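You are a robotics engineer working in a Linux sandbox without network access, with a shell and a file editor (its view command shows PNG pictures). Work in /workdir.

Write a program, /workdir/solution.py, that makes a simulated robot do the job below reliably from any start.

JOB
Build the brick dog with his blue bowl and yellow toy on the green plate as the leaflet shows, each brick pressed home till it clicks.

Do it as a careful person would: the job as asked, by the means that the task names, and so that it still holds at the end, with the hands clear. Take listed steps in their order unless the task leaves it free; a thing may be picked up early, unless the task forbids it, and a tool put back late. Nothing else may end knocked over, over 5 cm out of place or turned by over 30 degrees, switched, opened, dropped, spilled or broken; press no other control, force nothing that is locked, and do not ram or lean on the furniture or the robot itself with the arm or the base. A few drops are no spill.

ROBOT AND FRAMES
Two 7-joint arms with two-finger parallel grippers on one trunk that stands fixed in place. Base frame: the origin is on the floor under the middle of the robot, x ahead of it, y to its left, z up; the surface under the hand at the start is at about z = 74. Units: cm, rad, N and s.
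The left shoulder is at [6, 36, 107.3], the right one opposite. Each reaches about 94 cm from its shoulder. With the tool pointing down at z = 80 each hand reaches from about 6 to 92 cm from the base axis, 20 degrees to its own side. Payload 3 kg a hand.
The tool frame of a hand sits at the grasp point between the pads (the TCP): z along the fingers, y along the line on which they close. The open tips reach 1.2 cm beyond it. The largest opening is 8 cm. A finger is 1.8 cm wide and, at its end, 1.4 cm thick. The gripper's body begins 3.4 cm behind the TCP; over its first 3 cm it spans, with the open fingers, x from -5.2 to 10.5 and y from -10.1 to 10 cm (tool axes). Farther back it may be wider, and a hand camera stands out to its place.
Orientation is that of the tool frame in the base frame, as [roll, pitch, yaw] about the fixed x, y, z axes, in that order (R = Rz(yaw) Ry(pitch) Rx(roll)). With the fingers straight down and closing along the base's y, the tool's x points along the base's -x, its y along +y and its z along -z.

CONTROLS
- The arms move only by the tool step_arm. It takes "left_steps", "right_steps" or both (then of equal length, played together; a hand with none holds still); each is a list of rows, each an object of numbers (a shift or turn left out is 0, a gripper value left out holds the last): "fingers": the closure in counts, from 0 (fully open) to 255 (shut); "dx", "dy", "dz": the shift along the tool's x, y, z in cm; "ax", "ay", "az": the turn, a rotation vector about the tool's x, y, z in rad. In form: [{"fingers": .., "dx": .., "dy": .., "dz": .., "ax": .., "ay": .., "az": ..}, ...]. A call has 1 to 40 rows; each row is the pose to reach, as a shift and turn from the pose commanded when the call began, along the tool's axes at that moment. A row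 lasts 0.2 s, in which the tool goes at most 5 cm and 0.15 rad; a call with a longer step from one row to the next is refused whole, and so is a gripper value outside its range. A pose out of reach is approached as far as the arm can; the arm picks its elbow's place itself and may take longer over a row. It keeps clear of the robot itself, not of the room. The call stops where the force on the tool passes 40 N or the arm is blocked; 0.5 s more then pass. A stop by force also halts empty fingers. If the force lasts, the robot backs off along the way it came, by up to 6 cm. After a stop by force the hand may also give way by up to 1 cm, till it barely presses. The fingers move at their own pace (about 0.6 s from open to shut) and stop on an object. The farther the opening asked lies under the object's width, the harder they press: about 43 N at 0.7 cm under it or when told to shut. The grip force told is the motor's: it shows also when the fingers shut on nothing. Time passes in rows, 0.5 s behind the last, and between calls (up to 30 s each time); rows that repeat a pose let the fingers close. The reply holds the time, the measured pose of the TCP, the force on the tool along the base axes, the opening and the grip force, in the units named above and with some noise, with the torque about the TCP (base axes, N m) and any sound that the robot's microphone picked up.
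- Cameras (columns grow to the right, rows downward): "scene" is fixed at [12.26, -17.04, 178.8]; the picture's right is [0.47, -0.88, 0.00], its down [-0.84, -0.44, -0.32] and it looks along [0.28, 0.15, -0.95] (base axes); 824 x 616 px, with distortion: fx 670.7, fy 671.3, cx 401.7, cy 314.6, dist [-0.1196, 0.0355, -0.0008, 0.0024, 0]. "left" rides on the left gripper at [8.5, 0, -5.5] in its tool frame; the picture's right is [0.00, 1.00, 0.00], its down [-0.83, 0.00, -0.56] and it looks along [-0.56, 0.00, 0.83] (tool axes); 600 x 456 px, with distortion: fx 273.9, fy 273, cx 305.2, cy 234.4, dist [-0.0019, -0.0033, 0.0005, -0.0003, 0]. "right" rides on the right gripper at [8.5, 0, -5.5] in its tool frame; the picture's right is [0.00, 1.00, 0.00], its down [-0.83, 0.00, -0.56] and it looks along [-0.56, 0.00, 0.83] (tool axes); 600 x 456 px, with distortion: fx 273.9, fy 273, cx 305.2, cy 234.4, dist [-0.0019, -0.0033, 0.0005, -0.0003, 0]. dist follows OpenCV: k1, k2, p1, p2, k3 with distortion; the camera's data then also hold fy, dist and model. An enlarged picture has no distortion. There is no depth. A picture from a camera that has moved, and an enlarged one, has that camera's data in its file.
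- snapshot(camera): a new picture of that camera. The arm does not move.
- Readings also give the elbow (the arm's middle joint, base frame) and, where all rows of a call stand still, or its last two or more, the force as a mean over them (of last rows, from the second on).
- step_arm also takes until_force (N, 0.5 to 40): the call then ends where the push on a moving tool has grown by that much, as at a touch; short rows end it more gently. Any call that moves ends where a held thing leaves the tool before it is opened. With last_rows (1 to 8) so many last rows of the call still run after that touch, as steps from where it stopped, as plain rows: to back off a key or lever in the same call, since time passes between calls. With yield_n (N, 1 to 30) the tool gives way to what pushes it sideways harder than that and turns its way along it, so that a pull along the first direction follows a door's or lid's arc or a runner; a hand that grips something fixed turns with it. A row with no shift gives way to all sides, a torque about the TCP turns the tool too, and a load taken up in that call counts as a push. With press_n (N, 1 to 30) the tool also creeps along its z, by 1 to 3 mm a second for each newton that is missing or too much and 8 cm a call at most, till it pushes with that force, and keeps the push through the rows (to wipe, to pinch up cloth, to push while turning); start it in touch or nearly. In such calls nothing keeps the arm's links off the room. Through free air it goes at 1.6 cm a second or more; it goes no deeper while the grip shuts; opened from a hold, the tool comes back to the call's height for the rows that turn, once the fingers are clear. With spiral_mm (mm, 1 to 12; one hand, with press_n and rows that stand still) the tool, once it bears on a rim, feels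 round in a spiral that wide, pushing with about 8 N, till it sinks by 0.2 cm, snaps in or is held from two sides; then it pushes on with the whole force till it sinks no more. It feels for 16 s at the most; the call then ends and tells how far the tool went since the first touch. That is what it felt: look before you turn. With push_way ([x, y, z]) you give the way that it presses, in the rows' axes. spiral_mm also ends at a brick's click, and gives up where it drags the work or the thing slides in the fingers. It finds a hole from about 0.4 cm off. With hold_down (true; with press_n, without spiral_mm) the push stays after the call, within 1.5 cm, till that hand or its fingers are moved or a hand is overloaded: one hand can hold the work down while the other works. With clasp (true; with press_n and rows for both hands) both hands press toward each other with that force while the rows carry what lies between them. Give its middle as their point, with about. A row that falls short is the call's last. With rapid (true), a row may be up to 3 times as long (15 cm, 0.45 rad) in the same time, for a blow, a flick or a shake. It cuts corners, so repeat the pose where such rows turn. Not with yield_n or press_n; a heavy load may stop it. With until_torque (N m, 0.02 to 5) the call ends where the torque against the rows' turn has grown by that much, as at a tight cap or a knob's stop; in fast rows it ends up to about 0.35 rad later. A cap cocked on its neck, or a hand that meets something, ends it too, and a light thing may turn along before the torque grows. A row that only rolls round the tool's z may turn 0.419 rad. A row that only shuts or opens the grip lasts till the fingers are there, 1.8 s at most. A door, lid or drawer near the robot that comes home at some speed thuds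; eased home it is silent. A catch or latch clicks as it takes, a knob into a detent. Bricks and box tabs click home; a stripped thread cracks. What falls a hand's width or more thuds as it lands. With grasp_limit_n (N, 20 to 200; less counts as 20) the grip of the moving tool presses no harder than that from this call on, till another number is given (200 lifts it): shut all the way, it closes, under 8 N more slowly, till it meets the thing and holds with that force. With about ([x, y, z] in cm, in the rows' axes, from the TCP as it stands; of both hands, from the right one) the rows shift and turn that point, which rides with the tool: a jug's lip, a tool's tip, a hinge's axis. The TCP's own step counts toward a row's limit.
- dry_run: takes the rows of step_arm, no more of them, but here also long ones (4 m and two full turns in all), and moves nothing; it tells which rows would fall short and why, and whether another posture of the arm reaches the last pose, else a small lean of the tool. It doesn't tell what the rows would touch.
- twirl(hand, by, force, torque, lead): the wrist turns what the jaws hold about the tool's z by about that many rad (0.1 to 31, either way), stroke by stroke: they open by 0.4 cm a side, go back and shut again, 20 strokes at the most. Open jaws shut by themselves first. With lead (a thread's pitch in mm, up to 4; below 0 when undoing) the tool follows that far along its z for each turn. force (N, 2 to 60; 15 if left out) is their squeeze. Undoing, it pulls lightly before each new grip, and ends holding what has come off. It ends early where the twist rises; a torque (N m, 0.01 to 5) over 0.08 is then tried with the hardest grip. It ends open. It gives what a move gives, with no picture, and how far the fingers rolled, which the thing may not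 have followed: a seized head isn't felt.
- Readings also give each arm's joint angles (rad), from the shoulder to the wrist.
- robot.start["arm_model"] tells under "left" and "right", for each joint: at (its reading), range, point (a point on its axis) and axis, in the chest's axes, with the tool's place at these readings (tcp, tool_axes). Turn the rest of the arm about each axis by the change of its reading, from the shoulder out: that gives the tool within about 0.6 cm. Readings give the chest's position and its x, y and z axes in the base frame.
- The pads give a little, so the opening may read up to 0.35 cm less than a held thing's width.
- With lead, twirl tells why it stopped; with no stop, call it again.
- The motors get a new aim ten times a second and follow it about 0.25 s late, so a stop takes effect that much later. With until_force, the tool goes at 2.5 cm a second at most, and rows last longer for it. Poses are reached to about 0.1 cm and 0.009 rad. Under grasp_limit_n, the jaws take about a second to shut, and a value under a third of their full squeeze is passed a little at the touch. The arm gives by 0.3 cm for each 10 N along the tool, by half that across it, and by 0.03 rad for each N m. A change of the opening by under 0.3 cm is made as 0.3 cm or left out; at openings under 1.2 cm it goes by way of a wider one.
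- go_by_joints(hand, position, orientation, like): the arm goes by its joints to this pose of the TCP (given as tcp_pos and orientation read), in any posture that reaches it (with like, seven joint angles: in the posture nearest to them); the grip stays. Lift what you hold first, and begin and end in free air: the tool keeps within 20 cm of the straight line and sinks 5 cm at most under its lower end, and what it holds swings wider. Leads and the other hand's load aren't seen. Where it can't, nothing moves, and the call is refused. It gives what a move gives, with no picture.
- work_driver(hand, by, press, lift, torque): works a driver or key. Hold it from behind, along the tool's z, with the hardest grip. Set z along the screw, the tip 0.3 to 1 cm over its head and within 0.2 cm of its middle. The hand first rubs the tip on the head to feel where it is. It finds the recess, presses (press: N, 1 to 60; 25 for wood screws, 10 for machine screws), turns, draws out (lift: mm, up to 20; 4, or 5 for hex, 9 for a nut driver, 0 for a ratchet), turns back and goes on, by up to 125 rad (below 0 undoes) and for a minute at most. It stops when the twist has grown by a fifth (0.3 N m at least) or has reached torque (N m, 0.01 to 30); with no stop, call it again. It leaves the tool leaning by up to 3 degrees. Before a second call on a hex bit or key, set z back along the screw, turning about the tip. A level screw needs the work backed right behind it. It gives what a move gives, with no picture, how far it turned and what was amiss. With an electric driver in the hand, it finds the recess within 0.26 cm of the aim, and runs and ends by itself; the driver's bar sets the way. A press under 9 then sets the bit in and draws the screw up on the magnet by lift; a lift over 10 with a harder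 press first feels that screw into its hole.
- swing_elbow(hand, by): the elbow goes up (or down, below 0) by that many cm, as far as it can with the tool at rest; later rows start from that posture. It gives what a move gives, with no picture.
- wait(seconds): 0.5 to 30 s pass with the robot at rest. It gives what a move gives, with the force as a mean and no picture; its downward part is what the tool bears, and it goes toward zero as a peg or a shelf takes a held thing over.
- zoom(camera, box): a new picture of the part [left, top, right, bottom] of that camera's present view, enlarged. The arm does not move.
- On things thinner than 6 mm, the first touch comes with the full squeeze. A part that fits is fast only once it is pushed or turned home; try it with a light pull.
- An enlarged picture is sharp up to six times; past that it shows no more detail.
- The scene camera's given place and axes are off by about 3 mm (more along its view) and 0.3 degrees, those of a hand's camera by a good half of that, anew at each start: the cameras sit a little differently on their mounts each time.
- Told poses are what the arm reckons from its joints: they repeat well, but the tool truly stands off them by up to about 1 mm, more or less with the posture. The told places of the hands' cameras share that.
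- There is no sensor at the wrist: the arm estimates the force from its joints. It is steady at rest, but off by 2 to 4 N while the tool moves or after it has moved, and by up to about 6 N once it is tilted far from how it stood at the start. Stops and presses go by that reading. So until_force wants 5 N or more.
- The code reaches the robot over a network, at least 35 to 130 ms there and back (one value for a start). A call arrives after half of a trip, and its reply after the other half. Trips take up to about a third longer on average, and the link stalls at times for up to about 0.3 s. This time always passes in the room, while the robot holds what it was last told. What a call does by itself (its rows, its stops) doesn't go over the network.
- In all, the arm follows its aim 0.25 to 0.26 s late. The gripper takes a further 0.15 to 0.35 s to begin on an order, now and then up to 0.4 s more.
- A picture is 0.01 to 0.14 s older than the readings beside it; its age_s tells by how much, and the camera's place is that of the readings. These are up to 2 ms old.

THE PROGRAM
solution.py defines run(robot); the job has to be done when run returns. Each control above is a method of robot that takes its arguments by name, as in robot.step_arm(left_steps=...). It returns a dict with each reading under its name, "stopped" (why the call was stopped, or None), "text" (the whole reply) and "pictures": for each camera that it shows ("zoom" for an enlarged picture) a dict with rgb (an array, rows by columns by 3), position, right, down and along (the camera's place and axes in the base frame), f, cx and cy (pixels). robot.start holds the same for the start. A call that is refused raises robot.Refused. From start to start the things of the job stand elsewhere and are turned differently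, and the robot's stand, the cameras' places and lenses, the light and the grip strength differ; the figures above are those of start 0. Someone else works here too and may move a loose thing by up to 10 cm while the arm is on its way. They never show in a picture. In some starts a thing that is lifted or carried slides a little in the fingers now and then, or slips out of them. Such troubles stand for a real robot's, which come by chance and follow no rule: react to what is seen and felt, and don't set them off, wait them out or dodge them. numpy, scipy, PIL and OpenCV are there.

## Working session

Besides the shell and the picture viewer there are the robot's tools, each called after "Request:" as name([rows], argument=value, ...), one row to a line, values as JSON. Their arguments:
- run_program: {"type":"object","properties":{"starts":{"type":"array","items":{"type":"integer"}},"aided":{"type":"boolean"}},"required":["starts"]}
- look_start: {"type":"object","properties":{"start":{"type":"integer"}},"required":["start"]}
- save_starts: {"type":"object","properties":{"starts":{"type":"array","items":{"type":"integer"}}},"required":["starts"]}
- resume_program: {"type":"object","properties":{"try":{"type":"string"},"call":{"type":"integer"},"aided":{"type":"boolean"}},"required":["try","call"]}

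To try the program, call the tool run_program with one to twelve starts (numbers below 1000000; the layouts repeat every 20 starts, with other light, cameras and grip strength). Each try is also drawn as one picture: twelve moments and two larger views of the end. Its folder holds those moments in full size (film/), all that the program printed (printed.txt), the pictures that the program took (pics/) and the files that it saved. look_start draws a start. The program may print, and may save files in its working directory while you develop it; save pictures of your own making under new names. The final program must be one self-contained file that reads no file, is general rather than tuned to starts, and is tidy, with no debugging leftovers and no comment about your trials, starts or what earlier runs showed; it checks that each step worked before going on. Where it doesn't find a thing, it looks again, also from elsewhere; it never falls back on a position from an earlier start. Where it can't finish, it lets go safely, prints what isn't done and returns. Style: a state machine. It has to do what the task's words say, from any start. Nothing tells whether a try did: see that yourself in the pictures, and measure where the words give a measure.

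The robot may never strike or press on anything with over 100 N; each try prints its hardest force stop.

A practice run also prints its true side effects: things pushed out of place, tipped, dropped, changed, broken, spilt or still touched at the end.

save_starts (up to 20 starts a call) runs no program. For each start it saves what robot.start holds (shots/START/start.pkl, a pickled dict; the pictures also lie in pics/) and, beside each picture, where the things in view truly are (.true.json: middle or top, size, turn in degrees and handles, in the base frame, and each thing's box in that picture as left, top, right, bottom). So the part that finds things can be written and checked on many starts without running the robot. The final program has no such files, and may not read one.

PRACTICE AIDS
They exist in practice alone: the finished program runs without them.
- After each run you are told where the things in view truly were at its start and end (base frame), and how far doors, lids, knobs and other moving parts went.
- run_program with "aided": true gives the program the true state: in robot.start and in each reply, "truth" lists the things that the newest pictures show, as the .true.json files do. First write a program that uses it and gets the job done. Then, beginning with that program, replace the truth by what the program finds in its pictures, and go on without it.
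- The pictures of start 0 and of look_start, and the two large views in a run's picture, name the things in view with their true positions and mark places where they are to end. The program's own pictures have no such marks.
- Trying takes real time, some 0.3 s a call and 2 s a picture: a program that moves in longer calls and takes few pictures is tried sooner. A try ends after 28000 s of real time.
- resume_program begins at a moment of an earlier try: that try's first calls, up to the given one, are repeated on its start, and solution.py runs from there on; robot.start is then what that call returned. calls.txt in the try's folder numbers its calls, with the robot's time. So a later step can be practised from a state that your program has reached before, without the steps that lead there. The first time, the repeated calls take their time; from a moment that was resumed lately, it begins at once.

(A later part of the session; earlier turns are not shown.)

```bash
cd /workdir && cat src/e_model.py src/f_room.py src/g_arm.py
```

```text
# ---------------------------------------------------------------- the green plate and what is built on it

def paint_model(view, pose, count):
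    """For each pixel the number of the model's part that shows there: 0 for the plate, -1 for none."""
    owners = np.full(view.blocked.shape, -1, np.int8)
    boxes = model_shape(count).boxes
    eye = apply(inverse(pose), view.eye)
    for index in sorted(range(len(boxes)), key=lambda i: (round(boxes[i][0][2], 1), -abs(sum(boxes[i])[0] / 2 - eye[0]))):
        low, high = boxes[index]
        owners[view.silhouette(apply(pose, corners_of(low, high + [0, 0, 0.15]))) > 0] = index
    return owners


STEP_COLOURS = np.int8([COLOUR_NAMES.index(step.kind.colour) for step in (BASE, *STEPS)])


def colour_agreement(tints, pose, count):
    """How well, from 0 to 1, the view's colours agree with the model in that pose, and on how many cm^2."""
    owners = paint_model(tints.view, pose, count)
    expected = (owners >= 0) & (tints.view.blocked == 0)
    same = expected & (tints.labels == STEP_COLOURS[owners])
    total = (expected | tints.of("green")).sum()
    share = (0.6 * same.sum() + 0.4 * (expected & tints.filled).sum()) / max(1, total)
    return share, total / tints.view.scale_at(pose[:3, 3]) ** 2


def plate_guesses(tints):
    """Poses in which the plate would cover the green that the view shows."""
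    green = cv2.morphologyEx(np.uint8(tints.of("green")), cv2.MORPH_OPEN, np.ones((3, 3), np.uint8)) > 0
    green &= largest_patch(cv2.dilate(np.uint8(green), np.ones((15, 15), np.uint8)))
    if green.sum() < 400:
        return
    places = tints.view.on_level(pixels_of(green), TABLE + PLATE)[:, :2]
    middle, extent, angle = cv2.minAreaRect(np.float32(places))
    for quarter in range(4):
        seen = flat_pose(*middle, TABLE, np.radians(angle) + quarter * np.pi / 2)
        spare = (size_of(BASE.kind)[:2] - (extent[::-1] if quarter % 2 else extent)) / 2
        if spare.min() > -1.5:
            for x in {-spare[0], spare[0]} if abs(spare[0]) > 0.3 else {0}:
                for y in {-spare[1], spare[1]} if abs(spare[1]) > 0.3 else {0}:
                    yield seen @ pose_of((x, y, 0))


def fit_model(views, count, guess, reach):
    return fit_edges(views, model_shape(count), guess, (1, 1, 0.12, 0.004, 0.004, 0.2), reach, levelled(guess))


def find_model(tints, count, known=None):
    """The fit of the model in the view, or None. The studs repeat, so the colours choose among the likely poses."""
    def agreement(pose):
        return colour_agreement(tints, pose, count)[0]

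    guesses = sorted(plate_guesses(tints), key=agreement, reverse=True)[:2]
    fits = [] if known is None else [fit_model([tints.view], count, known, 0.3)]
    for guess in guesses:
        if fits and distance(guess, fits[0].pose) < 0.6 and abs(wrap(yaw_of(guess) - yaw_of(fits[0].pose))) < 0.06:
            break
        fits.append(fit_model([tints.view], count, guess, 0.45))
    marks = [agreement(fit.pose) + 0.3 * fit.support for fit in fits]
    if known is not None and distance(fits[0].pose, known) < 0.6:
        marks[0] += 0.02
    best = fits[int(np.argmax(marks))] if fits else None
    return best if best and best.support > 0.3 and agreement(best.pose) > 0.7 else None


def presence(view, pose, count):
    """How much better, from -1 to 1, the view shows that step's part on the model than what it is to cover."""
    shape = model_shape(count + 1)
    own, bare = Edges(view, shape, pose, [count + 1]), Edges(view, model_shape(count), pose, most=9999)
    covered = shape.hides(bare.points, apply(inverse(pose), view.eye))
    if len(own.points) < 20 or covered.sum() < 20:
        return 0.0
    return float(own.agreement(pose).mean() - bare.agreement(pose)[covered].mean())


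def studs_under(count):
    """The studs that that step's part goes onto."""
    step, studs = STEPS[count], model_shape(count).studs
    return studs[(np.abs(studs - seat_of(step)) < size_of(step.kind) * [0.5, 0.5, 0.1]).all(1)]


# ---------------------------------------------------------------- the part in the fingers

class Load(namedtuple("Load", "kind pose")):
    """A part with its pose in the tool's frame."""

    @property
    def outline(self):
        return apply(self.pose, part_shape(self.kind).outline)

    @property
    def width(self):
        return float(np.ptp(self.outline[:, 1]))

    @property
    def ready(self):
        """Whether it is held upright, by its middle and across the dog, so that it can go straight onto the model."""
        return abs(self.pose[0, 0]) > 0.995 and self.pose[2, 2] < -0.995 and abs(self.pose[0, 3]) < 0.65


def fit_load(view, load):
    """Fits the part in the fingers, where it may have slid or turned."""
    shape, expected = part_shape(load.kind), view.tool @ load.pose

    def best_fit(turn, sideways):
        spread = np.repeat((0.25, turn), 3)
        fits = [fit_edges([view], shape, shifted(expected, view.tool[:3, :3] @ (0, side, slide)), spread, 0.2)
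                for slide in np.arange(-0.9, 1.3, 0.3) for side in sideways]
        best = max(fits, key=lambda fit: fit.support).pose
        return fit_edges([view], shape, best, spread, 0.08, shifted(expected, best[:3, 3] - expected[:3, 3]))

    fit = best_fit(0.005, (0,))
    for turn, sideways, margin in ((0.005, (-0.25, 0.25), 0.0), (0.15, (0,), 0.1)):
        if fit.support < 0.72:
            other = best_fit(turn, sideways)
            fit = other if other.support > fit.support + margin else fit
    return fit

# ---------------------------------------------------------------- what stands where

class Room:
    """The table, the leaflet, the model and the loose things, as last seen."""

    def __init__(self):
        self.table = self.leaflet = self.model = None
        self.built = 0
        self.things = []

    def block_surroundings(self, view):
        """Masks out all that is off the table or behind the leaflet."""
        view.blocked |= 1 - view.silhouette_ahead(np.c_[self.table, np.full(len(self.table), TABLE)])
        if self.leaflet is not None:
            view.blocked |= view.silhouette_ahead(apply(self.leaflet, LEAFLET), 2)

    def inset(self, place):
        """How far the place lies inside the table's edge."""
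        return cv2.pointPolygonTest(self.table, (float(place[0]), float(place[1])), True)

    def model_mask(self, tints):
        grow = 2 * int(0.2 * tints.view.scale_at(self.model[:3, 3])) + 3
        model = paint_model(tints.view, self.model, self.built) >= 0
        return cv2.dilate(np.uint8(model), np.ones((grow, grow), np.uint8)) > 0

    def unexplained(self, tints):
        """Forgets the things that the view shows to be gone; gives the patches that no known thing accounts for."""
        view = tints.view
        model = self.model_mask(tints)
        explained = model.copy()
        for thing in list(self.things):
            pixels = view.project(thing.outline)
            in_view = view.shows(pixels).mean()
            if in_view == 0 or view.depths(thing.outline).min() < 2:
                continue
            shown = (view.silhouette(thing.outline) > 0) & (view.blocked == 0) & ~model
            scale = view.scale_at(thing.centre)
            filled = tints.filled[shown].mean() if shown.sum() > 1.5 * scale ** 2 else 1.0
            if in_view == 1 and (filled < 0.7 or thing.kind is None) or in_view > 0.5 and filled < 0.25:
                self.things.remove(thing)
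            else:
                explained |= view.silhouette(thing.outline, int(0.45 * scale) + 1) > 0
        return list(tints.blobs(~explained))

    def read(self, tints, wanted):
        """Takes note of the things in the patches that reach into the mask, and gives them."""
        view, model, found = tints.view, self.model_mask(tints), []
        patches = [(patch, scale, view.shows_whole(patch)) for patch, scale in tints.blobs(~model)]
        view.blocked |= model
        while patches:
            patch, scale, whole = patches.pop()
            if not (patch & wanted).any():
                continue
            part = recognise(tints, patch) if whole else None
            found.append(part or lump_of(view, patch))
            if part:
                rest = patch & (view.silhouette(part.outline, int(0.15 * scale) + 1) == 0)
                patches += [(piece, scale, whole) for piece, _ in tints.blobs(rest) if tints.shady[piece].mean() < 0.5]
        return [thing for thing in found if self.add(thing)]

    def add(self, thing):
        """A part takes the place of what was thought to lie there; a lump does not push out a part."""
        near = [other for other in self.things if np.linalg.norm((other.centre - thing.centre)[:2]) < 1.6]
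        if thing.kind is None and any(other.kind for other in near):
            return False
        thing.inspected = any(other.inspected for other in near)
        self.things = [other for other in self.things if other not in near] + [thing]
        return True


class Relief:
    """The height of everything on the table round some places."""

    CELL, BORDER = 0.2, 22.0

    def __init__(self, room, places, built, ignored=None):
        places = np.atleast_2d(places)[:, :2]
        self.origin = places.min(0) - self.BORDER
        self.size = np.int32((np.ptp(places, axis=0) + 2 * self.BORDER) / self.CELL)
        self.heights = np.zeros(self.size, np.float32)
        self.grown = {}
        solids = [thing.outline for thing in room.things if thing is not ignored]
        if built is not None:
            solids += [apply(room.model, corners_of(low, high + [0, 0, STUD_HEIGHT]))
                       for low, high in model_shape(built).boxes]
        for solid in sorted(solids, key=lambda points: points[:, 2].max()):
            hull = cv2.convexHull(np.float32((solid[:, 1::-1] - self.origin[::-1]) / self.CELL))
            cv2.fillConvexPoly(self.heights, np.int32(np.round(hull * 8)), solid[:, 2].max() - TABLE, shift=3)
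        if room.leaflet is not None:
            x, y = (self.origin[axis] - room.leaflet[axis, 3] + np.arange(self.size[axis]) * self.CELL for axis in (0, 1))
            back, side = (np.add.outer(x * room.leaflet[0, axis], y * room.leaflet[1, axis]) for axis in (0, 1))
            depth, half, top = LEAFLET.max(0)
            paper = np.clip(back * LEAFLET_SLOPE, 0, top) * (back < depth + 1) * (np.abs(side) < half + 1)
            self.heights = np.maximum(self.heights, np.float32(paper))

    def gaps(self, points, margin):
        """How far each point lies over whatever is within the margin of it."""
        if margin not in self.grown:
            size = 2 * round(margin / self.CELL) + 1
            wide = cv2.dilate(self.heights, cv2.getStructuringElement(cv2.MORPH_ELLIPSE, (size, size)))
            self.grown[margin] = TABLE + wide + 0.5 * margin * (wide > 0)
        cells = np.clip(np.int32(np.round((points[..., :2] - self.origin) / self.CELL)), 0, self.size - 1)
        return points[..., 2] - self.grown[margin][cells[..., 0], cells[..., 1]]

    def crowding(self, points):
        """A cost for how near the points come to anything; infinite where they would touch."""
        for margin, cost in ((1.2, 0.0), (0.8, 0.5), (0.4, 2.0), (0.2, 6.0)):
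            if self.gaps(points, margin).min() > 0:
                return cost
        return np.inf


# ---------------------------------------------------------------- the arms

SHOULDERS = {"left": np.array([6.0, 36.0]), "right": np.array([6.0, -36.0])}
WRIST_MIDDLE = {"left": -0.8, "right": 0.8}
WRIST_RANGE, WRIST_HEIGHT = 2.7, 20.7
ROW_SHIFT, ROW_TURN = 3.8, 0.135
# The arm's stiffness in N/cm times its reach in cm, and how far it swerves outward for each cm that it gives.
STIFFNESS, SWERVE = 1120.0, 0.25
TOUCH = 9.0


def line(start, goal, step=ROW_SHIFT):
    """The poses of a straight move, one for each row."""
    change = offset(start, goal)
    count = int(np.ceil(max(np.linalg.norm(change[:3]) / step, np.linalg.norm(change[3:]) / ROW_TURN, 1e-6)))
    return [moved(start, change * (index + 1) / count) for index in range(count)]


class Arm:
    """One arm with its gripper and its camera."""

    def __init__(self, robot, side):
        self.robot, self.side, self.shoulder = robot, side, SHOULDERS[side]
        self.reply = robot.start
        # The pose last commanded, which rows count from, and the variance of what is known of its position.
        self.aim, self.doubt = self.tool, 0.05 ** 2
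        self.load = None
        self.table_tint = None
        picture = robot.start["pictures"][side]
        self.mount = inverse(self.tool) @ camera_pose(picture)
        self.lens = View(picture, self.mount)

    @property
    def tool(self):
        turn = Rotation.from_euler("xyz", self.reply[f"{self.side}_orientation"]).as_rotvec()
        return pose_of(self.reply[f"{self.side}_tcp_pos"], turn)

    @property
    def opening(self):
        return self.reply[f"{self.side}_opening"]

    def heard(self, sound):
        return sound in str(self.reply.get("heard", ""))

    def points(self):
        """Points all over the hand and what it holds, in the tool's frame."""
        points = hand_points(self.opening)
        if self.load:
            size = size_of(self.load.kind)
            points = np.r_[points, apply(self.load.pose, box_points(-size * [0.5, 0.5, 0], size * [0.5, 0.5, 1]))]
        return points

    # ---- reach

    def bearing(self, place):
        return np.arctan2(place[..., 1] - self.shoulder[1], place[..., 0] - self.shoulder[0])

    def wrist_turn(self, tool):
        """How far the last joint stands from the middle of its range."""
        return wrap(heading_of(tool) - self.bearing(tool[:3, 3] - WRIST_HEIGHT * tool[:3, 2]) - WRIST_MIDDLE[self.side])

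    def strain(self, tool):
        """A cost for how near the pose lies to the arm's limits; infinite beyond them."""
        radius = np.linalg.norm((tool[:3, 3] - WRIST_HEIGHT * tool[:3, 2])[:2] - self.shoulder)
        turn = abs(self.wrist_turn(tool))
        if not 25.5 < radius < 79 or turn > WRIST_RANGE:
            return np.inf
        cramped = max(0, 36 - radius) * max(0, abs(wrap(self.wrist_turn(tool) + WRIST_MIDDLE[self.side])) - 2.0)
        return max(0, 29 - radius) + 0.5 * max(0, radius - 68) + 3 * max(0, turn - 2.3) + 0.4 * cramped

    def reaches(self, poses):
        return "fall short" not in self.robot.dry_run(**{f"{self.side}_steps": self._rows(poses)})["text"]

    # ---- moves

    def _rows(self, poses, opening=None):
        rows = [dict(zip(("dx", "dy", "dz", "ax", "ay", "az"), map(float, offset(self.aim, pose)))) for pose in poses]
        if opening is not None:
            for row in rows:
                row["fingers"] = round(255 * (1 - opening / 8))
        return rows

    def play(self, poses, opening=None, pushing=False, **options):
        """Goes through the poses, one to a row. Tells whether it got to the last."""
        for first in range(0, len(poses), 20):
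            part = poses[first:first + 20]
            self.reply = self.robot.step_arm(**{f"{self.side}_steps": self._rows(part, opening)}, **options)
            self.doubt += (0.003 * distance(self.aim, part[-1])) ** 2 + 0.008 ** 2
            self.aim = part[-1]
            error = offset(self.aim, self.tool)
            astray = not pushing and (np.linalg.norm(error[:3]) > 0.8 or np.linalg.norm(error[3:]) > 0.05)
            if self.reply["stopped"] or astray:
                self.aim, self.doubt = self.tool, 0.05 ** 2
                return False
            if not pushing:
                gain = self.doubt / (self.doubt + 0.03 ** 2)
                self.aim = moved(self.aim, error * np.repeat((gain, 0.2), 3))
                self.doubt *= 1 - gain
        return True

    def go(self, goal, step=ROW_SHIFT, opening=None):
        return self.play(line(self.aim, goal, step) + [goal], opening)

    def feel(self, goal, step=0.45):
        """Goes straight to the goal, slowly, and stops at a touch."""
        return self.play(line(self.aim, goal, step), until_force=TOUCH)

    def bear_down(self, home, force, height, rocking=0.0):
        """Pushes straight down with about that force, from a touch so high over the pose. Gives the height left."""
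        outward = home[:2, 3] - self.shoulder
        reach = np.linalg.norm(outward)
        first, last = self.aim[2, 3] - home[2, 3], height - force * reach / STIFFNESS
        poses = [shifted(home, (*(-SWERVE * max(0, min(height, 0.35) - level) * outward / reach), level))
                 for level in np.linspace(first, last, int(abs(first - last) / 0.2) + 2)[1:]]
        round_ = [shifted(poses[-1], rocking * spoke) for spoke in circle(6)] if rocking else []
        self.play(poses + round_ + poses[-1:], pushing=True)
        return self.tool[2, 3] - home[2, 3]

    def set_fingers(self, opening):
        self.play([self.aim], opening)

    def travel(self, goal, room, opening=None):
        """Goes to the goal over whatever is in the way."""
        routes = [self._route(goal, room, bow) for bow in ((0, 9, 18) if room.leaflet is not None else (0,))]
        return self.play(min(routes, key=len), opening)

    def _route(self, goal, room, bow):
        """The rows of a way that bows away from the leaflet by so much and rises as far as it has to."""
        start = self.aim
        shares = np.linspace(0, 1, 48)
        places = start[:2, 3] + np.outer(shares, goal[:2, 3] - start[:2, 3])
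        if bow:
            places -= bow * np.outer(np.minimum(1, 4 * np.minimum(shares, 1 - shares)), room.leaflet[:2, 0])
            shares = np.clip(2 * shares - 0.5, 0, 1)
        radii = np.linalg.norm(places - self.shoulder, axis=1, keepdims=True)
        places = self.shoulder + (places - self.shoulder) * np.maximum(1, min(31, radii[0, 0], radii[-1, 0]) / radii)
        bearings = self.bearing(places)
        turn = wrap(heading_of(goal) - bearings[-1] - WRIST_MIDDLE[self.side])
        turn -= wrap(heading_of(start) - bearings[0] - WRIST_MIDDLE[self.side])
        headings = heading_of(start) + bearings - bearings[0] + shares * turn
        first, last = (pose_of(turn=(0, 0, -heading_of(pose))) @ shifted(pose, -pose[:3, 3]) for pose in (start, goal))
        poses = [flat_pose(*place, 0, heading) @ moved(first, share * offset(first, last))
                 for place, heading, share in zip(places, headings, shares)]
        relief, points = Relief(room, places, room.built if room.model is not None else None), self.points()
        needed = np.array([1.2 - relief.gaps(apply(pose, points), 1.6).min() for pose in poses])
        needed = np.maximum(needed, min(start[2, 3], goal[2, 3]))
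        needed[0], needed[-1] = max(needed[0], start[2, 3]), max(needed[-1], goal[2, 3])
        lengths = np.array([max(distance(a, b) / ROW_SHIFT, np.linalg.norm(offset(a, b)[3:]) / ROW_TURN)
                            for a, b in zip(poses, poses[1:])])
        marks = np.r_[0, np.cumsum(lengths)]
        heights = (needed - 0.6 * ROW_SHIFT * np.abs(marks[:, None] - marks)).max(1)
        poses = [raised(pose, height) for pose, height in zip(poses, heights)]
        rows = line(start, poses[0]) + [poses[0]] if heights[0] > start[2, 3] + 0.5 else []
        for mark in np.linspace(0, marks[-1], int(np.ceil(marks[-1] + 1e-6)) + 1)[1:]:
            index = min(np.searchsorted(marks, mark, "right") - 1, len(lengths) - 1)
            share = (mark - marks[index]) / max(lengths[index], 1e-9)
            pose = moved(poses[index], share * offset(poses[index], poses[index + 1]))
            rows += line(rows[-1] if rows else start, pose, 4.8)
        return rows + ([poses[-1]] + line(poses[-1], goal) if heights[-1] > goal[2, 3] + 0.01 else []) + [goal]

    # ---- pictures

    def view(self, points=None):
        """A new picture, enlarged round the points if any are given."""
        if points is None:
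            picture = self.robot.snapshot(camera=self.side)["pictures"][self.side]
        else:
            picture = self.robot.zoom(camera=self.side, box=self._box_round(points))["pictures"]["zoom"]
        view = View(picture, self.tool @ self.mount)
        view.tool = self.tool
        return view

    def _box_round(self, points):
        self.lens.pose = self.tool @ self.mount
        size = self.lens.size
        pixels = np.clip(self.lens.project(points), 0, size)
        low, high = pixels.min(0), pixels.max(0)
        half = size / 2 * np.clip(((high - low + 30) / size).max(), 0.2, 1)
        middle = np.clip((low + high) / 2, half, size - half)
        return [int(round(value)) for value in (*(middle - half), *(middle + half))]

    def block_hand(self, view):
        """Masks out the hand and what it holds."""
        for box in finger_boxes(self.opening):
            view.block(apply(view.tool, box))
        if self.load:
            view.block(apply(view.tool, self.load.outline), int(0.15 * view.scale_at(view.tool[:3, 3])) + 1)
        return view

    def learn_camera(self, view, seen, true):
        """Where a thing is seen off its true pose, the camera sits off its told place: this takes out half of that."""
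        before = self.mount
        self.mount = moved(before, 0.5 * offset(view.pose, true @ inverse(seen) @ view.pose))
        view.pose = view.tool @ self.mount
        if self.load:
            self.load = self.load._replace(pose=self.mount @ inverse(before) @ self.load.pose)
```

```bash
cd /workdir && cat src/h_plan.py src/z_dev.py
```

```text
# ---------------------------------------------------------------- choosing grasps and places

# A way to take a thing: the tool's pose, the opening beforehand, and how the part will then sit in the hand.
Grasp = namedtuple("Grasp", "cost arm tool opening load")
DETOUR = 10.0
HOVER = 7.0
RELEASE = 0.9


def grip_height(kind, lean=0.0):
    """How high over the part's underside the TCP holds it."""
    return (0.65 if kind.height == BRICK else 0.14) + FINGERTIP * np.cos(lean) + 0.9 * abs(np.sin(lean))


def grasps(room, arms, thing, built, plain=False):
    """The ways to take an upright part, the best first. Unless plain: also askew, leaning, by an end or crosswise."""
    kind, pose = thing.kind, levelled(thing.pose)
    relief = Relief(room, pose[:3, 3], built, thing)
    end = (kind.along - 2) * PITCH / 2
    skews = (0,) if plain or kind.along > 3 else (0, -0.3, 0.3, -0.55, 0.55)
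    leans = (0,) if plain else (0, 0.3, -0.25, 0.55)
    slides = (0,) if plain or kind.along < 4 else (0, -end / 2, end / 2, -end, end)
    found = []
    for quarter, skew, lean, slide in product(range(4), skews, leans, slides):
        crosswise = quarter % 2 and kind.along != kind.across
        if crosswise and (plain or slide or kind.along > 4):
            continue
        point, heading = apply(pose, (slide, 0, grip_height(kind, lean))), yaw_of(pose) + quarter * np.pi / 2
        tool = hand_pose(point, heading + skew, lean)
        strains = [arm.strain(tool) for arm in arms]
        if min(strains) == np.inf:
            continue
        width = np.ptp(thing.outline @ tool[:3, 1])
        crowding, opening = min((relief.crowding(apply(tool, hand_points(width + spare))) + cost, width + spare)
                                for spare, cost in ((1.6, 0), (0.8, 0.7)))
        part = pose if kind.along != kind.across else pose @ flat_pose(0, 0, 0, quarter * np.pi / 2)
        load = Load(kind, inverse(tool) @ part)
        cost = crowding + (0 if load.ready else DETOUR) + 14 * abs(skew) + 8 * abs(lean) + 0.3 * abs(slide)
        found += [Grasp(cost + strain, arm, tool, opening, load)
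                  for arm, strain in zip(arms, strains) if cost + strain < np.inf and opening <= 8]
    return sorted(found, key=lambda grasp: grasp.cost)


def squared_up(pose):
    """A part's pose in the tool's frame once the pads have turned it to lie flat against them."""
    axis = max(pose[:3, :3].T, key=lambda axis: abs(axis[1]))
    turn = np.cross(axis * np.sign(axis[1]), [0, 1, 0])
    sine = max(np.linalg.norm(turn), 1e-9)
    return pose_of(turn=turn * np.arcsin(sine) / sine) @ pose


def seat_pose(model, step, quarter):
    return model @ flat_pose(*seat_of(step), quarter * np.pi / 2)


def seatings(room, arm, load):
    """The ways to set the load on the next step's seat, the best first: each a cost and the part's quarter turns."""
    step = STEPS[room.built]
    relief = Relief(room, room.model[:3, 3], None)
    beside_dog = seat_of(step)[1] != 0
    found = []
    for quarter in range(4) if beside_dog else (0, 2):
        tool = seat_pose(room.model, step, quarter) @ inverse(load.pose)
        camera = apply(inverse(room.model), apply(tool, (6, 0, 0)))
        off_plate = np.maximum(np.abs(camera[:2]) - size_of(BASE.kind)[:2] / 2, 0).sum()
        cost = relief.crowding(apply(tool, hand_points(2 * PITCH + RELEASE))) + arm.strain(tool) + 0.3 * off_plate
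        if cost < np.inf:
            found.append((cost + 0.1 * abs(arm.wrist_turn(tool) - arm.wrist_turn(arm.aim)), quarter))
    return sorted(found)


def sidestep(count):
    """The way, in the model's axes, that leads from that step's seat away from a neighbour that touches it."""
    step = STEPS[count]
    for other in STEPS[:count]:
        if other.row == step.row and other.level + other.kind.height > step.level + 0.1:
            if other.column + other.kind.along == step.column:
                return np.array([1.0, 0, 0])
            if other.column == step.column + step.kind.along:
                return np.array([-1.0, 0, 0])
    return np.zeros(3)


def free_spot(room, arm, taker, load):
    """A tool pose in which the arm can set its load down so that the taker gets at it at any time, or None."""
    (x0, y0), (x1, y1) = room.table.min(0), room.table.max(0)
    places = [np.array([x, y]) for x in np.arange(x0, x1, 3.0) for y in np.arange(y0, y1, 3.0)]
    outline = part_shape(load.kind).outline
    radius = np.linalg.norm(outline[:, :2], axis=1).max()
    places = [place for place in places if room.inset(place) > radius + 4
              and 33 < np.linalg.norm(place - taker.shoulder) < 68 and 31 < np.linalg.norm(place - arm.shoulder) < 70]
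    if not places:
        return None
    places.sort(key=lambda place: np.linalg.norm(place - arm.aim[:2, 3]) + 0.5 * np.linalg.norm(place - room.model[:2, 3]))
    relief = Relief(room, np.array(places), len(STEPS))
    plain = hand_pose((0, 0, grip_height(load.kind)), 0)
    for tolerated in (0.0, 1.0, 4.0):
        for place in places:
            for yaw in np.arange(8) * np.pi / 4:
                part = flat_pose(*place, TABLE, yaw)
                tool = part @ inverse(load.pose)
                if relief.gaps(apply(part, outline) + [0, 0, 0.01], 2.4).min() < 0 or arm.strain(tool) > tolerated:
                    continue
                again = min(relief.crowding(apply(turned @ plain, hand_points(4.8))) + taker.strain(turned @ plain)
                            for turned in (part, part @ flat_pose(0, 0, 0, np.pi)))
                if again + relief.crowding(apply(tool, hand_points(arm.opening + 1.6))) <= tolerated:
                    return tool
    return None




# ================================================================ development only
import pickle as _pk, time as _time, traceback as _tb
np.set_printoptions(precision=2, suppress=True, linewidth=200)
STOP_AT = 99
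_log = open("log.txt", "w", buffering=1)
_S = {"n": 0, "t": 0, "state": ""}
def L(*a): print("%6.1f" % _S["t"], *a, file=_log)
_print = print
def print(*a, **k):
    if k: return _print(*a, **k)
    L('PRINT', *a)
    if 'is home' not in a[0]: _print(*a)
def _wrap(owner, name, after):
    get = owner.get if isinstance(owner, dict) else lambda n: getattr(owner, n)
    f = get(name)
    def g(*a, **k):
        r = f(*a, **k); after(r, *a, **k); return r
    if isinstance(owner, dict): owner[name] = g
    else: setattr(owner, name, g)
def _p(T): return "[%.2f %.2f %.2f y%.1f]" % (*T[:3, 3], np.degrees(yaw_of(T)))
def _o(o): return "mm%s mrad%s" % (np.round(o[:3] * 10, 1), np.round(o[3:] * 1000).astype(int))
def _play(r, arm, poses, opening=None, pushing=False, **k):
    q = arm.reply; _S["t"] = q["t"]
    L("   ", arm.side[0], len(poses), "rows ->", np.round(poses[-1][:3, 3], 2), "h%.0f" % np.degrees(heading_of(poses[-1])), "err", _o(offset(poses[-1], arm.tool)), "F", q[arm.side + "_wrist_force"],
      "o", arm.opening, q.get("heard") or "", q["stopped"] or "", "" if r else "FALSE", "until" if k else "")
_wrap(Arm, "play", _play)
def _view(v, arm, points=None):
    _S["n"] += 1; job = _S["job"]; room = job.room
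    name = "v%03d_%d_%s%s" % (_S["n"], room.built, _S["state"], "" if points is None else "_z")
    cv2.imwrite(name + ".png", v.rgb[..., ::-1])
    _pk.dump(dict(f=v.focal, middle=v.middle, told=v.pose, correction=np.eye(4), tool=v.tool, opening=arm.opening, side=arm.side, tint=arm.table_tint,
                  load=arm.load and (tuple(arm.load.kind), arm.load.pose), built=room.built, model=room.model, table=room.table, leaflet=room.leaflet, quarter=job.quarter,
                  things=[(t.kind and tuple(t.kind), t.pose, t.outline) for t in room.things]), open(name + ".pkl", "wb"))
    L("    pic", name)
_wrap(Arm, "view", _view)
_wrap(Arm, "reaches", lambda r, *a: r or L("    dry run: falls short"))
_wrap(Arm, "learn_camera", lambda r, arm, *a: L("    mount", np.round(arm.mount[:3, 3], 2), np.round(Rotation.from_matrix(arm.mount[:3, :3]).as_rotvec() * 1000)))
_wrap(Room, "add", lambda r, room, t: L("    +", name_of(t.kind) if t.kind else "lump %s" % np.ptp(t.outline, axis=0)[:2], _p(t.pose), "%.2f" % t.score, "" if t.upright or not t.kind else "TUMBLED", "" if r else "(not added)"))
_wrap(globals(), "fit_load", lambda r, view, l: L("    load", _o(offset(view.tool @ l.pose, r.pose)), "sup %.2f" % r.support, "in hand", np.round((inverse(view.tool) @ r.pose)[:3, 3], 2)))
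_wrap(globals(), "fit_model", lambda r, views, n, g, reach: L("    model", _p(r.pose), _o(offset(g, r.pose)), "sup %.2f" % r.support))
_wrap(globals(), "find_model", lambda r, tints, n, known=None: L("    found", r and (_p(r.pose), "agree %.2f area %.0f" % colour_agreement(tints, r.pose, n))))
_attend = Job.attend
def attend(self, state):
    _S["job"], _S["state"] = self, state.name
    if self.room.built >= STOP_AT: return State.DONE
    t = _time.process_time()
    L(state.name, self.room.built, name_of(self.step.kind) if self.room.built < len(STEPS) else "")
    try: new = _attend(self, state)
    except Exception:
        L(_tb.format_exc()); raise
    if state is State.CHOOSE and new is State.APPROACH:
        g = self.grasp_plan; L("    plan", g.arm.side, name_of(g.load.kind), "cost %.1f" % g.cost, "ready", g.load.ready, "cpu %.1f" % (_time.process_time() - t))
    if state is State.SURVEY: L("    things", Counter(name_of(t.kind) if t.kind else "lump" for t in self.room.things), "leaflet", self.room.leaflet is not None and _p(self.room.leaflet))
    return new
Job.attend = attend
_run = run
def run(robot):
    if "left" not in robot.start.get("pictures", {}) or "right" not in robot.start.get("pictures", {}):
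        pics = {s: robot.snapshot(camera=s) for s in SHOULDERS}
        robot.start["pictures"] = {s: pics[s]["pictures"][s] for s in SHOULDERS}
    _run(robot)
```

```bash
cd /workdir && cat src/i_job.py
```

```text
# ---------------------------------------------------------------- the job

class State(Enum):
    SURVEY = auto()
    CHOOSE = auto()
    SEARCH = auto()
    APPROACH = auto()
    GRASP = auto()
    CARRY = auto()
    SET_DOWN = auto()
    ALIGN = auto()
    PRESS = auto()
    RESEAT = auto()
    FIRM_UP = auto()
    VERIFY = auto()
    FINISH = auto()
    GIVE_UP = auto()
    DONE = auto()


class SceneChanged(Exception):
    """The plate or the leaflet is not where it was."""


class LoadLost(Exception):
    """The part is no longer in the fingers."""


# Where the left hand surveys the table from, as x, y, z and heading; the right hand stands opposite.
OUTER_VIEWS = ((36, 54, 108, 0.0), (42, 50, 110, -0.5), (34, 58, 106, 0.3))
INNER_VIEWS = ((36, 18, 108, 0.0), (41, 22, 112, 0.3), (33, 24, 106, -0.35))
PATIENCE = 70
HARDEST = 33.0
# How far, along the camera's way, the tries to press a part home stand off the measured seat.
DITHER = (0.0, 0.0, 0.09, -0.09)


class Job:
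    def __init__(self, robot):
        self.robot = robot
        self.arms = [Arm(robot, side) for side in SHOULDERS]
        self.room = Room()
        self.arm = self.thing = self.grasp_plan = self.quarter = None
        self.refused, self.loose = [], []
        self.tries = Counter()
        self.trouble = ""

    def run(self):
        state = State.SURVEY
        while state is not State.DONE:
            self.tries["states"] += 1
            if self.tries["states"] == PATIENCE:
                state = self.fail("too many tries")
            state = self.attend(state)

    def attend(self, state):
        try:
            return getattr(self, state.name.lower())()
        except SceneChanged:
            return State.SURVEY
        except LoadLost:
            print("The part has left the fingers.")
            self.arm.load = None
            return State.SEARCH
        except self.robot.Refused as refusal:
            return State.DONE if state is State.GIVE_UP else self.fail(f"a call was refused: {refusal}")

    def fail(self, trouble):
        self.trouble = trouble
        return State.GIVE_UP

    @property
    def step(self):
        return STEPS[self.room.built]

    # ---- looking

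    def tints(self, arm, points=None):
        view = arm.block_hand(arm.view(points))
        self.room.block_surroundings(view)
        return Tints(view, arm.table_tint)

    def look(self, arm):
        """Brings the map up to date with all that the hand's camera shows."""
        tints = self.tints(arm)
        agreement, area = colour_agreement(tints, self.room.model, self.room.built)
        if area > 40 and agreement < 0.7:
            self.follow_model(arm, tints)
        for patch, scale in self.room.unexplained(tints):
            lump = lump_of(tints.view, patch)
            if patch.sum() > 150 * scale ** 2 or self.room.inset(lump.centre) < 2.5:
                continue
            if tints.view.shows_whole(patch):
                self.examine(arm, lump)
            else:
                self.room.add(lump)
        return tints

    def examine(self, arm, thing):
        """What an enlarged picture shows in the thing's place."""
        around = np.concatenate([thing.outline + shift for shift in 1.5 * circle(4)])
        tints = self.tints(arm, around)
        return self.room.read(tints, tints.view.silhouette(thing.outline) > 0)

    def follow_model(self, arm, tints):
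        """Finds the model anew in the hand's present view, enlarged if it is far off."""
        room = self.room
        outline = model_shape(room.built).outline
        fit = find_model(tints, room.built, room.model)
        if fit is not None and tints.view.scale_at(fit.pose[:3, 3]) < 11:
            tints = self.tints(arm, apply(fit.pose, outline * 1.15))
            fit = find_model(tints, room.built)
        if fit is None:
            raise SceneChanged
        if distance(fit.pose, room.model) > 1 and tints.view.shows(tints.view.project(apply(fit.pose, outline))).mean() < 0.55:
            raise SceneChanged
        room.model = fit.pose

    def measure_load(self, view=None):
        """Finds out how the part sits in the fingers. Tells whether the picture shows that plainly."""
        arm = self.arm
        view = view or arm.view(apply(arm.tool, np.r_[arm.load.outline, arm.load.outline + [0, 0, 0.8]]))
        self.check_grip()
        fit = fit_load(view, arm.load)
        if fit.support > 0.5:
            arm.load = arm.load._replace(pose=inverse(view.tool) @ fit.pose)
        if fit.support > 0.75 and arm.load.ready:
            arm.learn_camera(view, fit.pose, shifted(fit.pose, -arm.load.pose[1, 3] * view.tool[:3, 1]))
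        return fit.support > 0.5

    def sight(self):
        """Measures the part and the model in the same pictures. Tells whether both are where they were thought."""
        arm, room = self.arm, self.room
        part = apply(arm.tool, arm.load.outline)
        close = arm.view(np.concatenate([part + shift for shift in 1.5 * circle(4)]))
        if not self.measure_load(close) or not arm.load.ready:
            return False
        fit = fit_model([arm.block_hand(view) for view in (close, arm.view())], room.built, room.model, 0.2)
        if fit.support < 0.3 or distance(fit.pose, room.model) > 0.45:
            return False
        room.model = fit.pose
        return True

    def check_grip(self):
        if self.arm.opening < 0.5:
            raise LoadLost

    # ---- moving

    def lookout(self, arm, views, round_=0):
        x, y, z, heading = views[round_ % len(views)]
        side = np.sign(arm.shoulder[1])
        return hand_pose((x, side * y, z), side * heading)

    def travel(self, arm, goal, opening=None):
        arrived = arm.travel(goal, self.room, opening)
        if arm.load:
            self.check_grip()
        return arrived

    def take_over(self, arm):
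        """Gives the table to one arm; the other waits at its side."""
        for other in self.arms:
            if other is not arm and distance(other.aim, self.lookout(other, OUTER_VIEWS)) > 1:
                self.travel(other, self.lookout(other, OUTER_VIEWS))
        self.arm = arm

    def let_go(self, spare):
        arm = self.arm
        arm.set_fingers(min(8.0, arm.opening + 0.13 + spare))
        arm.load = None

    # ---- states

    def survey(self):
        """Finds the table, the leaflet, the plate and the loose parts from four places."""
        room, round_ = self.room, self.tries["survey"]
        self.tries["survey"] += 1
        if round_ > 4:
            return self.fail("the green plate is not to be found")
        all_tints = []
        for views in (OUTER_VIEWS, INNER_VIEWS):
            for arm in sorted(self.arms, key=lambda arm: arm is not self.arm):
                self.travel(arm, self.lookout(arm, views, round_))
            for arm in self.arms:
                all_tints.append(Tints(arm.block_hand(arm.view())))
                arm.table_tint = all_tints[-1].table_tint
        plan = Plan(all_tints)
        room.table, leaflet = plan.table(), plan.leaflet()
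        room.leaflet = room.leaflet if leaflet is None else leaflet
        for tints in all_tints:
            room.block_surroundings(tints.view)
        tints = max((Tints(tints.view) for tints in all_tints), key=lambda tints: tints.of("green").sum())
        fit = find_model(tints, room.built)
        if fit is None or room.leaflet is None and round_ < 2:
            return State.SURVEY
        room.model = fit.pose
        nearest = min(self.arms, key=lambda arm: distance(arm.aim, room.model))
        self.follow_model(nearest, self.tints(nearest))
        for arm in self.arms:
            self.look(arm)
        for arm in self.arms:
            self.travel(arm, self.lookout(arm, OUTER_VIEWS))
            self.look(arm)
        return State.CARRY if self.arm and self.arm.load else State.CHOOSE

    def choose(self):
        """Picks the part for the next step, or one that the growing dog would soon shut in."""
        room = self.room
        if room.built == len(STEPS):
            return State.FINISH
        options = [(self.best_grasp(thing), thing) for thing in self.in_the_way()]
        options = [option for option in options if option[0]]
        if not options:
            options = [(self.best_grasp(thing), thing) for thing in room.things if thing.kind == self.step.kind]
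            options = [option for option in options if option[0]]
        if not options:
            return State.SEARCH
        self.grasp_plan, self.thing = min(options, key=lambda option: option[0].cost + 0.02 * distance(
            option[1].pose, room.model))
        return State.APPROACH

    def in_the_way(self):
        """The parts that are easy to take now but will not be once the next part is on the model."""
        room = self.room
        for thing in room.things:
            later = [count for count in range(room.built + 1, len(STEPS)) if STEPS[count].kind == thing.kind]
            if thing.upright and later and thing.kind != self.step.kind and distance(thing.pose, room.model) < 22:
                now, soon, then = (min((grasp.cost for grasp in grasps(room, self.arms, thing, count, True)), default=99)
                                   for count in (room.built, room.built + 1, later[-1]))
                if then > 5 and soon > max(now + 1, 2.5):
                    yield thing

    def best_grasp(self, thing, arms=None):
        room = self.room
        if not thing.upright:
            return None
        for plain in (True, False):
            found = []
            for grasp in grasps(room, arms or self.arms, thing, room.built, plain):
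                if not any(grasp.arm is arm and np.abs(offset(tool, grasp.tool) * np.repeat((0.1, 1), 3)).max() < 0.12
                           for arm, tool in self.refused):
                    relay = grasp.load.ready and thing.kind == self.step.kind and not self.can_seat(grasp.arm, grasp.load)
                    turn = abs(grasp.arm.wrist_turn(grasp.tool) - grasp.arm.wrist_turn(grasp.arm.aim))
                    found.append(grasp._replace(cost=grasp.cost + DETOUR * relay + 0.15 * turn + 0.3 * (grasp.arm is not self.arm)))
                if len(found) > 7:
                    break
            best = min(found, key=lambda grasp: grasp.cost, default=None)
            if best and (best.cost < 5 or not plain):
                return best
        return None

    def can_seat(self, arm, load):
        ways = seatings(self.room, arm, load)
        return bool(ways) and (ways[0][0] < 3.5 or arm is self.builder())

    def builder(self):
        """The arm that gets at the plate best."""
        return min(self.arms, key=lambda arm: abs(np.linalg.norm(self.room.model[:2, 3] - arm.shoulder) - 48))

    def search(self):
        """Looks for the part that is needed: closely at all that is in doubt, and then over the whole table."""
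        room = self.room
        self.tries["search"] += 1
        if self.arm:
            self.travel(self.arm, raised(self.arm.aim, max(0, TABLE + 18 - self.arm.aim[2, 3])))
            self.look(self.arm)
        if any(thing.kind == self.step.kind and self.best_grasp(thing) for thing in room.things):
            return State.CHOOSE
        needed = Counter(step.kind for step in STEPS[room.built:])
        seen = Counter(thing.kind for thing in room.things)
        doubtful = [thing for thing in room.things
                    if not thing.inspected and (not thing.upright or seen[thing.kind] > needed[thing.kind])]
        if not doubtful:
            if self.tries["survey"] > 3:
                return self.fail(f"no {name_of(self.step.kind)} is to be had")
            room.things = []
            return State.SURVEY
        thing = doubtful[0]
        thing.inspected = True
        views = [(arm.strain(tool) + 0.1 * abs(arm.wrist_turn(tool)), index, arm, tool) for index, (arm, tool) in enumerate(
            (arm, hand_pose((*(thing.centre[:2] - 3 * np.array([np.cos(heading), np.sin(heading)])), TABLE + 12), heading))
            for arm in self.arms for heading in np.arange(8) * np.pi / 4)]
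        cost, _, arm, tool = min(views)
        if cost < np.inf:
            self.take_over(arm)
            lack = -Relief(room, tool[:3, 3], room.built).gaps(apply(tool, arm.points()), 1.6).min()
            self.travel(arm, raised(tool, max(0, lack + 1)))
            self.look(arm)
            self.examine(arm, thing)
        return State.SEARCH

    def approach(self):
        """Brings the hand over the part and looks at it closely."""
        plan, thing = self.grasp_plan, self.thing
        self.take_over(plan.arm)
        if not self.travel(plan.arm, raised(plan.tool, HOVER), plan.opening):
            self.refused.append((plan.arm, plan.tool))
            return State.CHOOSE
        self.look(plan.arm)
        found = [other for other in self.examine(plan.arm, thing) if other.kind == thing.kind]
        if not found:
            if thing in self.room.things:
                self.room.things.remove(thing)
            self.refused.append((plan.arm, plan.tool))
            return State.CHOOSE
        self.thing = min(found, key=lambda other: distance(other.pose, thing.pose))
        self.thing.inspected = True
        self.grasp_plan = self.best_grasp(self.thing)
        if self.grasp_plan is None:
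            return State.CHOOSE
        change = offset(plan.tool, self.grasp_plan.tool)
        if self.grasp_plan.arm is not plan.arm or np.linalg.norm(change[:3]) > 1.5 or np.linalg.norm(change[3:]) > 0.35:
            return State.APPROACH
        return State.GRASP

    def grasp(self):
        """Goes down on the part, takes it and makes sure that it came along."""
        arm, plan = self.arm, self.grasp_plan
        if not arm.reaches([raised(plan.tool, 3), plan.tool]):
            self.refused.append((arm, plan.tool))
            return State.CHOOSE
        over = raised(plan.tool, 3)
        arm.play(line(arm.aim, raised(plan.tool, HOVER - 1)) + line(raised(plan.tool, HOVER - 1), over, 1.5), plan.opening)
        arm.feel(plan.tool)
        if distance(arm.tool, plan.tool) > 0.3:
            arm.go(raised(arm.aim, HOVER))
            self.tries["blocked"] += 1
            if self.tries["blocked"] > 1:
                self.refused.append((arm, plan.tool))
            return State.APPROACH
        arm.set_fingers(0.0)
        squared = plan.load._replace(pose=squared_up(plan.load.pose))
        if not squared.width - 0.45 < arm.opening < plan.load.width + 0.1:
            arm.set_fingers(max(plan.opening, min(8, arm.opening + 1)))
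            arm.go(raised(plan.tool, HOVER))
            return State.APPROACH
        self.room.things.remove(self.thing)
        arm.load = squared if arm.opening < squared.width else plan.load
        arm.go(raised(plan.tool, 4.0), 1.4)
        return State.CARRY if self.measure_load() else State.SET_DOWN

    def carry(self):
        """Takes the part over its seat, or to a free spot where it cannot go straight onto the model."""
        arm, room = self.arm, self.room
        self.take_over(arm)
        if arm.load.kind != self.step.kind or not arm.load.ready or not self.can_seat(arm, arm.load):
            return State.SET_DOWN
        self.quarter = seatings(room, arm, arm.load)[0][1]
        if not self.travel(arm, raised(self.seated(), 6.0)):
            return State.CARRY
        tints = self.tints(arm)
        before = room.model
        self.follow_model(arm, tints)
        if distance(before, room.model) > 1.5 or abs(wrap(yaw_of(before) - yaw_of(room.model))) > 0.2:
            self.look(arm)
            return State.CARRY
        seen = inverse(tints.view.pose) @ room.model
        arm.learn_camera(tints.view, room.model, levelled(room.model))
        room.model = tints.view.pose @ seen
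        return State.ALIGN

    def seated(self):
        """The tool's pose with the part on its seat."""
        return seat_pose(self.room.model, self.step, self.quarter) @ inverse(self.arm.load.pose)

    def set_down(self):
        arm, room = self.arm, self.room
        tool = free_spot(room, arm, self.builder(), arm.load)
        if tool is None:
            return self.fail("no free spot on the table")
        if not self.travel(arm, raised(tool, 5.0)):
            return State.SET_DOWN
        self.look(arm)
        self.measure_load()
        spot = free_spot(room, arm, self.builder(), arm.load)
        if spot is None or distance(spot, tool) > 1.5 or np.linalg.norm(offset(spot, tool)[3:]) > 0.3:
            return State.SET_DOWN
        arm.go(raised(spot, 2.8))
        arm.feel(raised(spot, 0.05))
        self.check_grip()
        room.add(part_at(arm.load.kind, levelled(arm.tool @ arm.load.pose)))
        self.let_go(1.6)
        arm.go(raised(arm.aim, HOVER), 2.4)
        return State.CHOOSE

    def align(self):
        """Holds the part just over the studs and measures it against the model."""
        arm, room = self.arm, self.room
        self.tries["align"] += 1
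        if not self.measure_load() or not arm.load.ready or self.tries["align"] % 5 == 0:
            return State.SET_DOWN
        goal = shifted(self.seated(), 0.3 * room.model[:3, :3] @ sidestep(room.built) + [0, 0, 1.1])
        if arm.aim[2, 3] > goal[2, 3] + 2.5:
            arm.go(raised(goal, 2.0), 1.2)
        if not arm.feel(goal) or not self.sight():
            self.check_grip()
            arm.go(raised(arm.aim, 4.0))
            return State.CARRY
        if arm.aim[2, 3] < self.seated()[2, 3] + 0.7:
            arm.go(raised(arm.aim, 1.0))
            return State.ALIGN
        return State.PRESS

    def press(self):
        """Sets the part on its studs and presses it home."""
        seated = moved(self.seated(), (DITHER[self.tries["press"] % len(DITHER)], 0, 0, 0, 0, 0))
        self.tries["press"] += 1
        self.arm.go(raised(seated, 0.7), 0.2)
        return self.release() if self.press_home(seated, self.room.built, STUD_HEIGHT + 0.05) else State.RESEAT

    def press_home(self, home, count, height):
        """Presses down on that step's part, no harder than its studs call for. Tells whether it clicked home."""
        arm = self.arm
        force, clicked, stalls = 2.5 + 3.0 * len(studs_under(count)), False, 0
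        while stalls < 2 and not (clicked and height < 0.2):
            if stalls and count != NOSE:
                left = arm.bear_down(home, min(HARDEST, 1.25 * force), height, rocking=0.12)
            else:
                left = arm.bear_down(home, force, height)
            stalls += height - left < 0.06 or left < -0.3
            height = left
            clicked |= arm.heard("click")
            if arm.heard("pop"):
                self.loose = [SNOUT, NOSE] if count == NOSE else [count]
            if arm.load:
                self.check_grip()
        arm.play([raised(home, height - 0.03)] * 2, pushing=True)
        return (clicked or arm.heard("click")) and height < 0.2

    def release(self):
        self.let_go(RELEASE)
        self.arm.go(raised(self.arm.aim, HOVER), 2.4)
        return State.FIRM_UP if self.loose else State.VERIFY

    def reseat(self):
        """The part stands on the studs. That tells its height, and with it the picture tells its place exactly."""
        arm = self.arm
        plain = self.sight()
        height = arm.tool[2, 3] - self.seated()[2, 3]
        if plain and height < 0.17:
            self.loose = self.loose or [self.room.built]
            return self.release()
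        if not plain or self.tries["press"] % len(DITHER) == 0:
            arm.go(raised(arm.aim, 4.0), 1.0)
            return State.SET_DOWN if self.tries["press"] % len(DITHER) == 0 else State.CARRY
        if abs(height - STUD_HEIGHT) < 0.2:
            ray = arm.load.pose[:3, 3] - arm.mount[:3, 3]
            arm.load = arm.load._replace(pose=shifted(arm.load.pose, 0.6 * ray * (height - STUD_HEIGHT) / ray[2]))
        arm.go(raised(arm.aim, 0.5), 0.25)
        return State.PRESS

    def firm_up(self):
        """Presses with the shut fingertips on a part that has not clicked or has come loose."""
        arm, count = self.arm, self.loose.pop(0)
        top = studs_under(count).mean(0) + [0, 0, STEPS[count].kind.height + STUD_HEIGHT + FINGERTIP]
        home = hand_pose(apply(self.room.model, top), heading_of(arm.aim))
        arm.go(raised(home, HOVER - 2), opening=0.0)
        arm.go(raised(home, 1.0), 1.0)
        self.press_home(home, count, STUD_HEIGHT)
        arm.go(raised(home, HOVER - 2), 2.4)
        if self.loose:
            return State.FIRM_UP
        arm.set_fingers(2 * PITCH + RELEASE)
        return State.VERIFY

    def verify(self):
        """Makes sure that the part has stayed on its seat."""
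        arm, room = self.arm, self.room
        tints = self.tints(arm)
        if presence(tints.view, fit_model([tints.view], room.built, room.model, 0.3).pose, room.built) < -0.05:
            print(f"The {name_of(self.step.kind)} has not stayed on.")
            return State.SEARCH
        print(f"{room.built + 1} of {len(STEPS)}: the {name_of(self.step.kind)} is home.")
        room.built += 1
        self.tries.clear()
        self.refused.clear()
        self.follow_model(arm, tints)
        return State.CHOOSE

    def finish(self):
        self.take_over(None)
        print("The dog, his bowl and his toy are built.")
        return State.DONE

    def give_up(self):
        print(f"Not done, since {self.trouble}. Still to go on: "
              + ", ".join(name_of(step.kind) for step in STEPS[self.room.built:]) + ".")
        arm = self.arm
        for _ in range(3):
            if arm and arm.load:
                self.attend(State.SET_DOWN)
        if arm and arm.load:
            arm.feel(raised(arm.aim, TABLE - arm.aim[2, 3]))
            self.let_go(RELEASE)
            arm.go(raised(arm.aim, HOVER))
        self.take_over(None)
        return State.DONE


def run(robot):
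    Job(robot).run()
```

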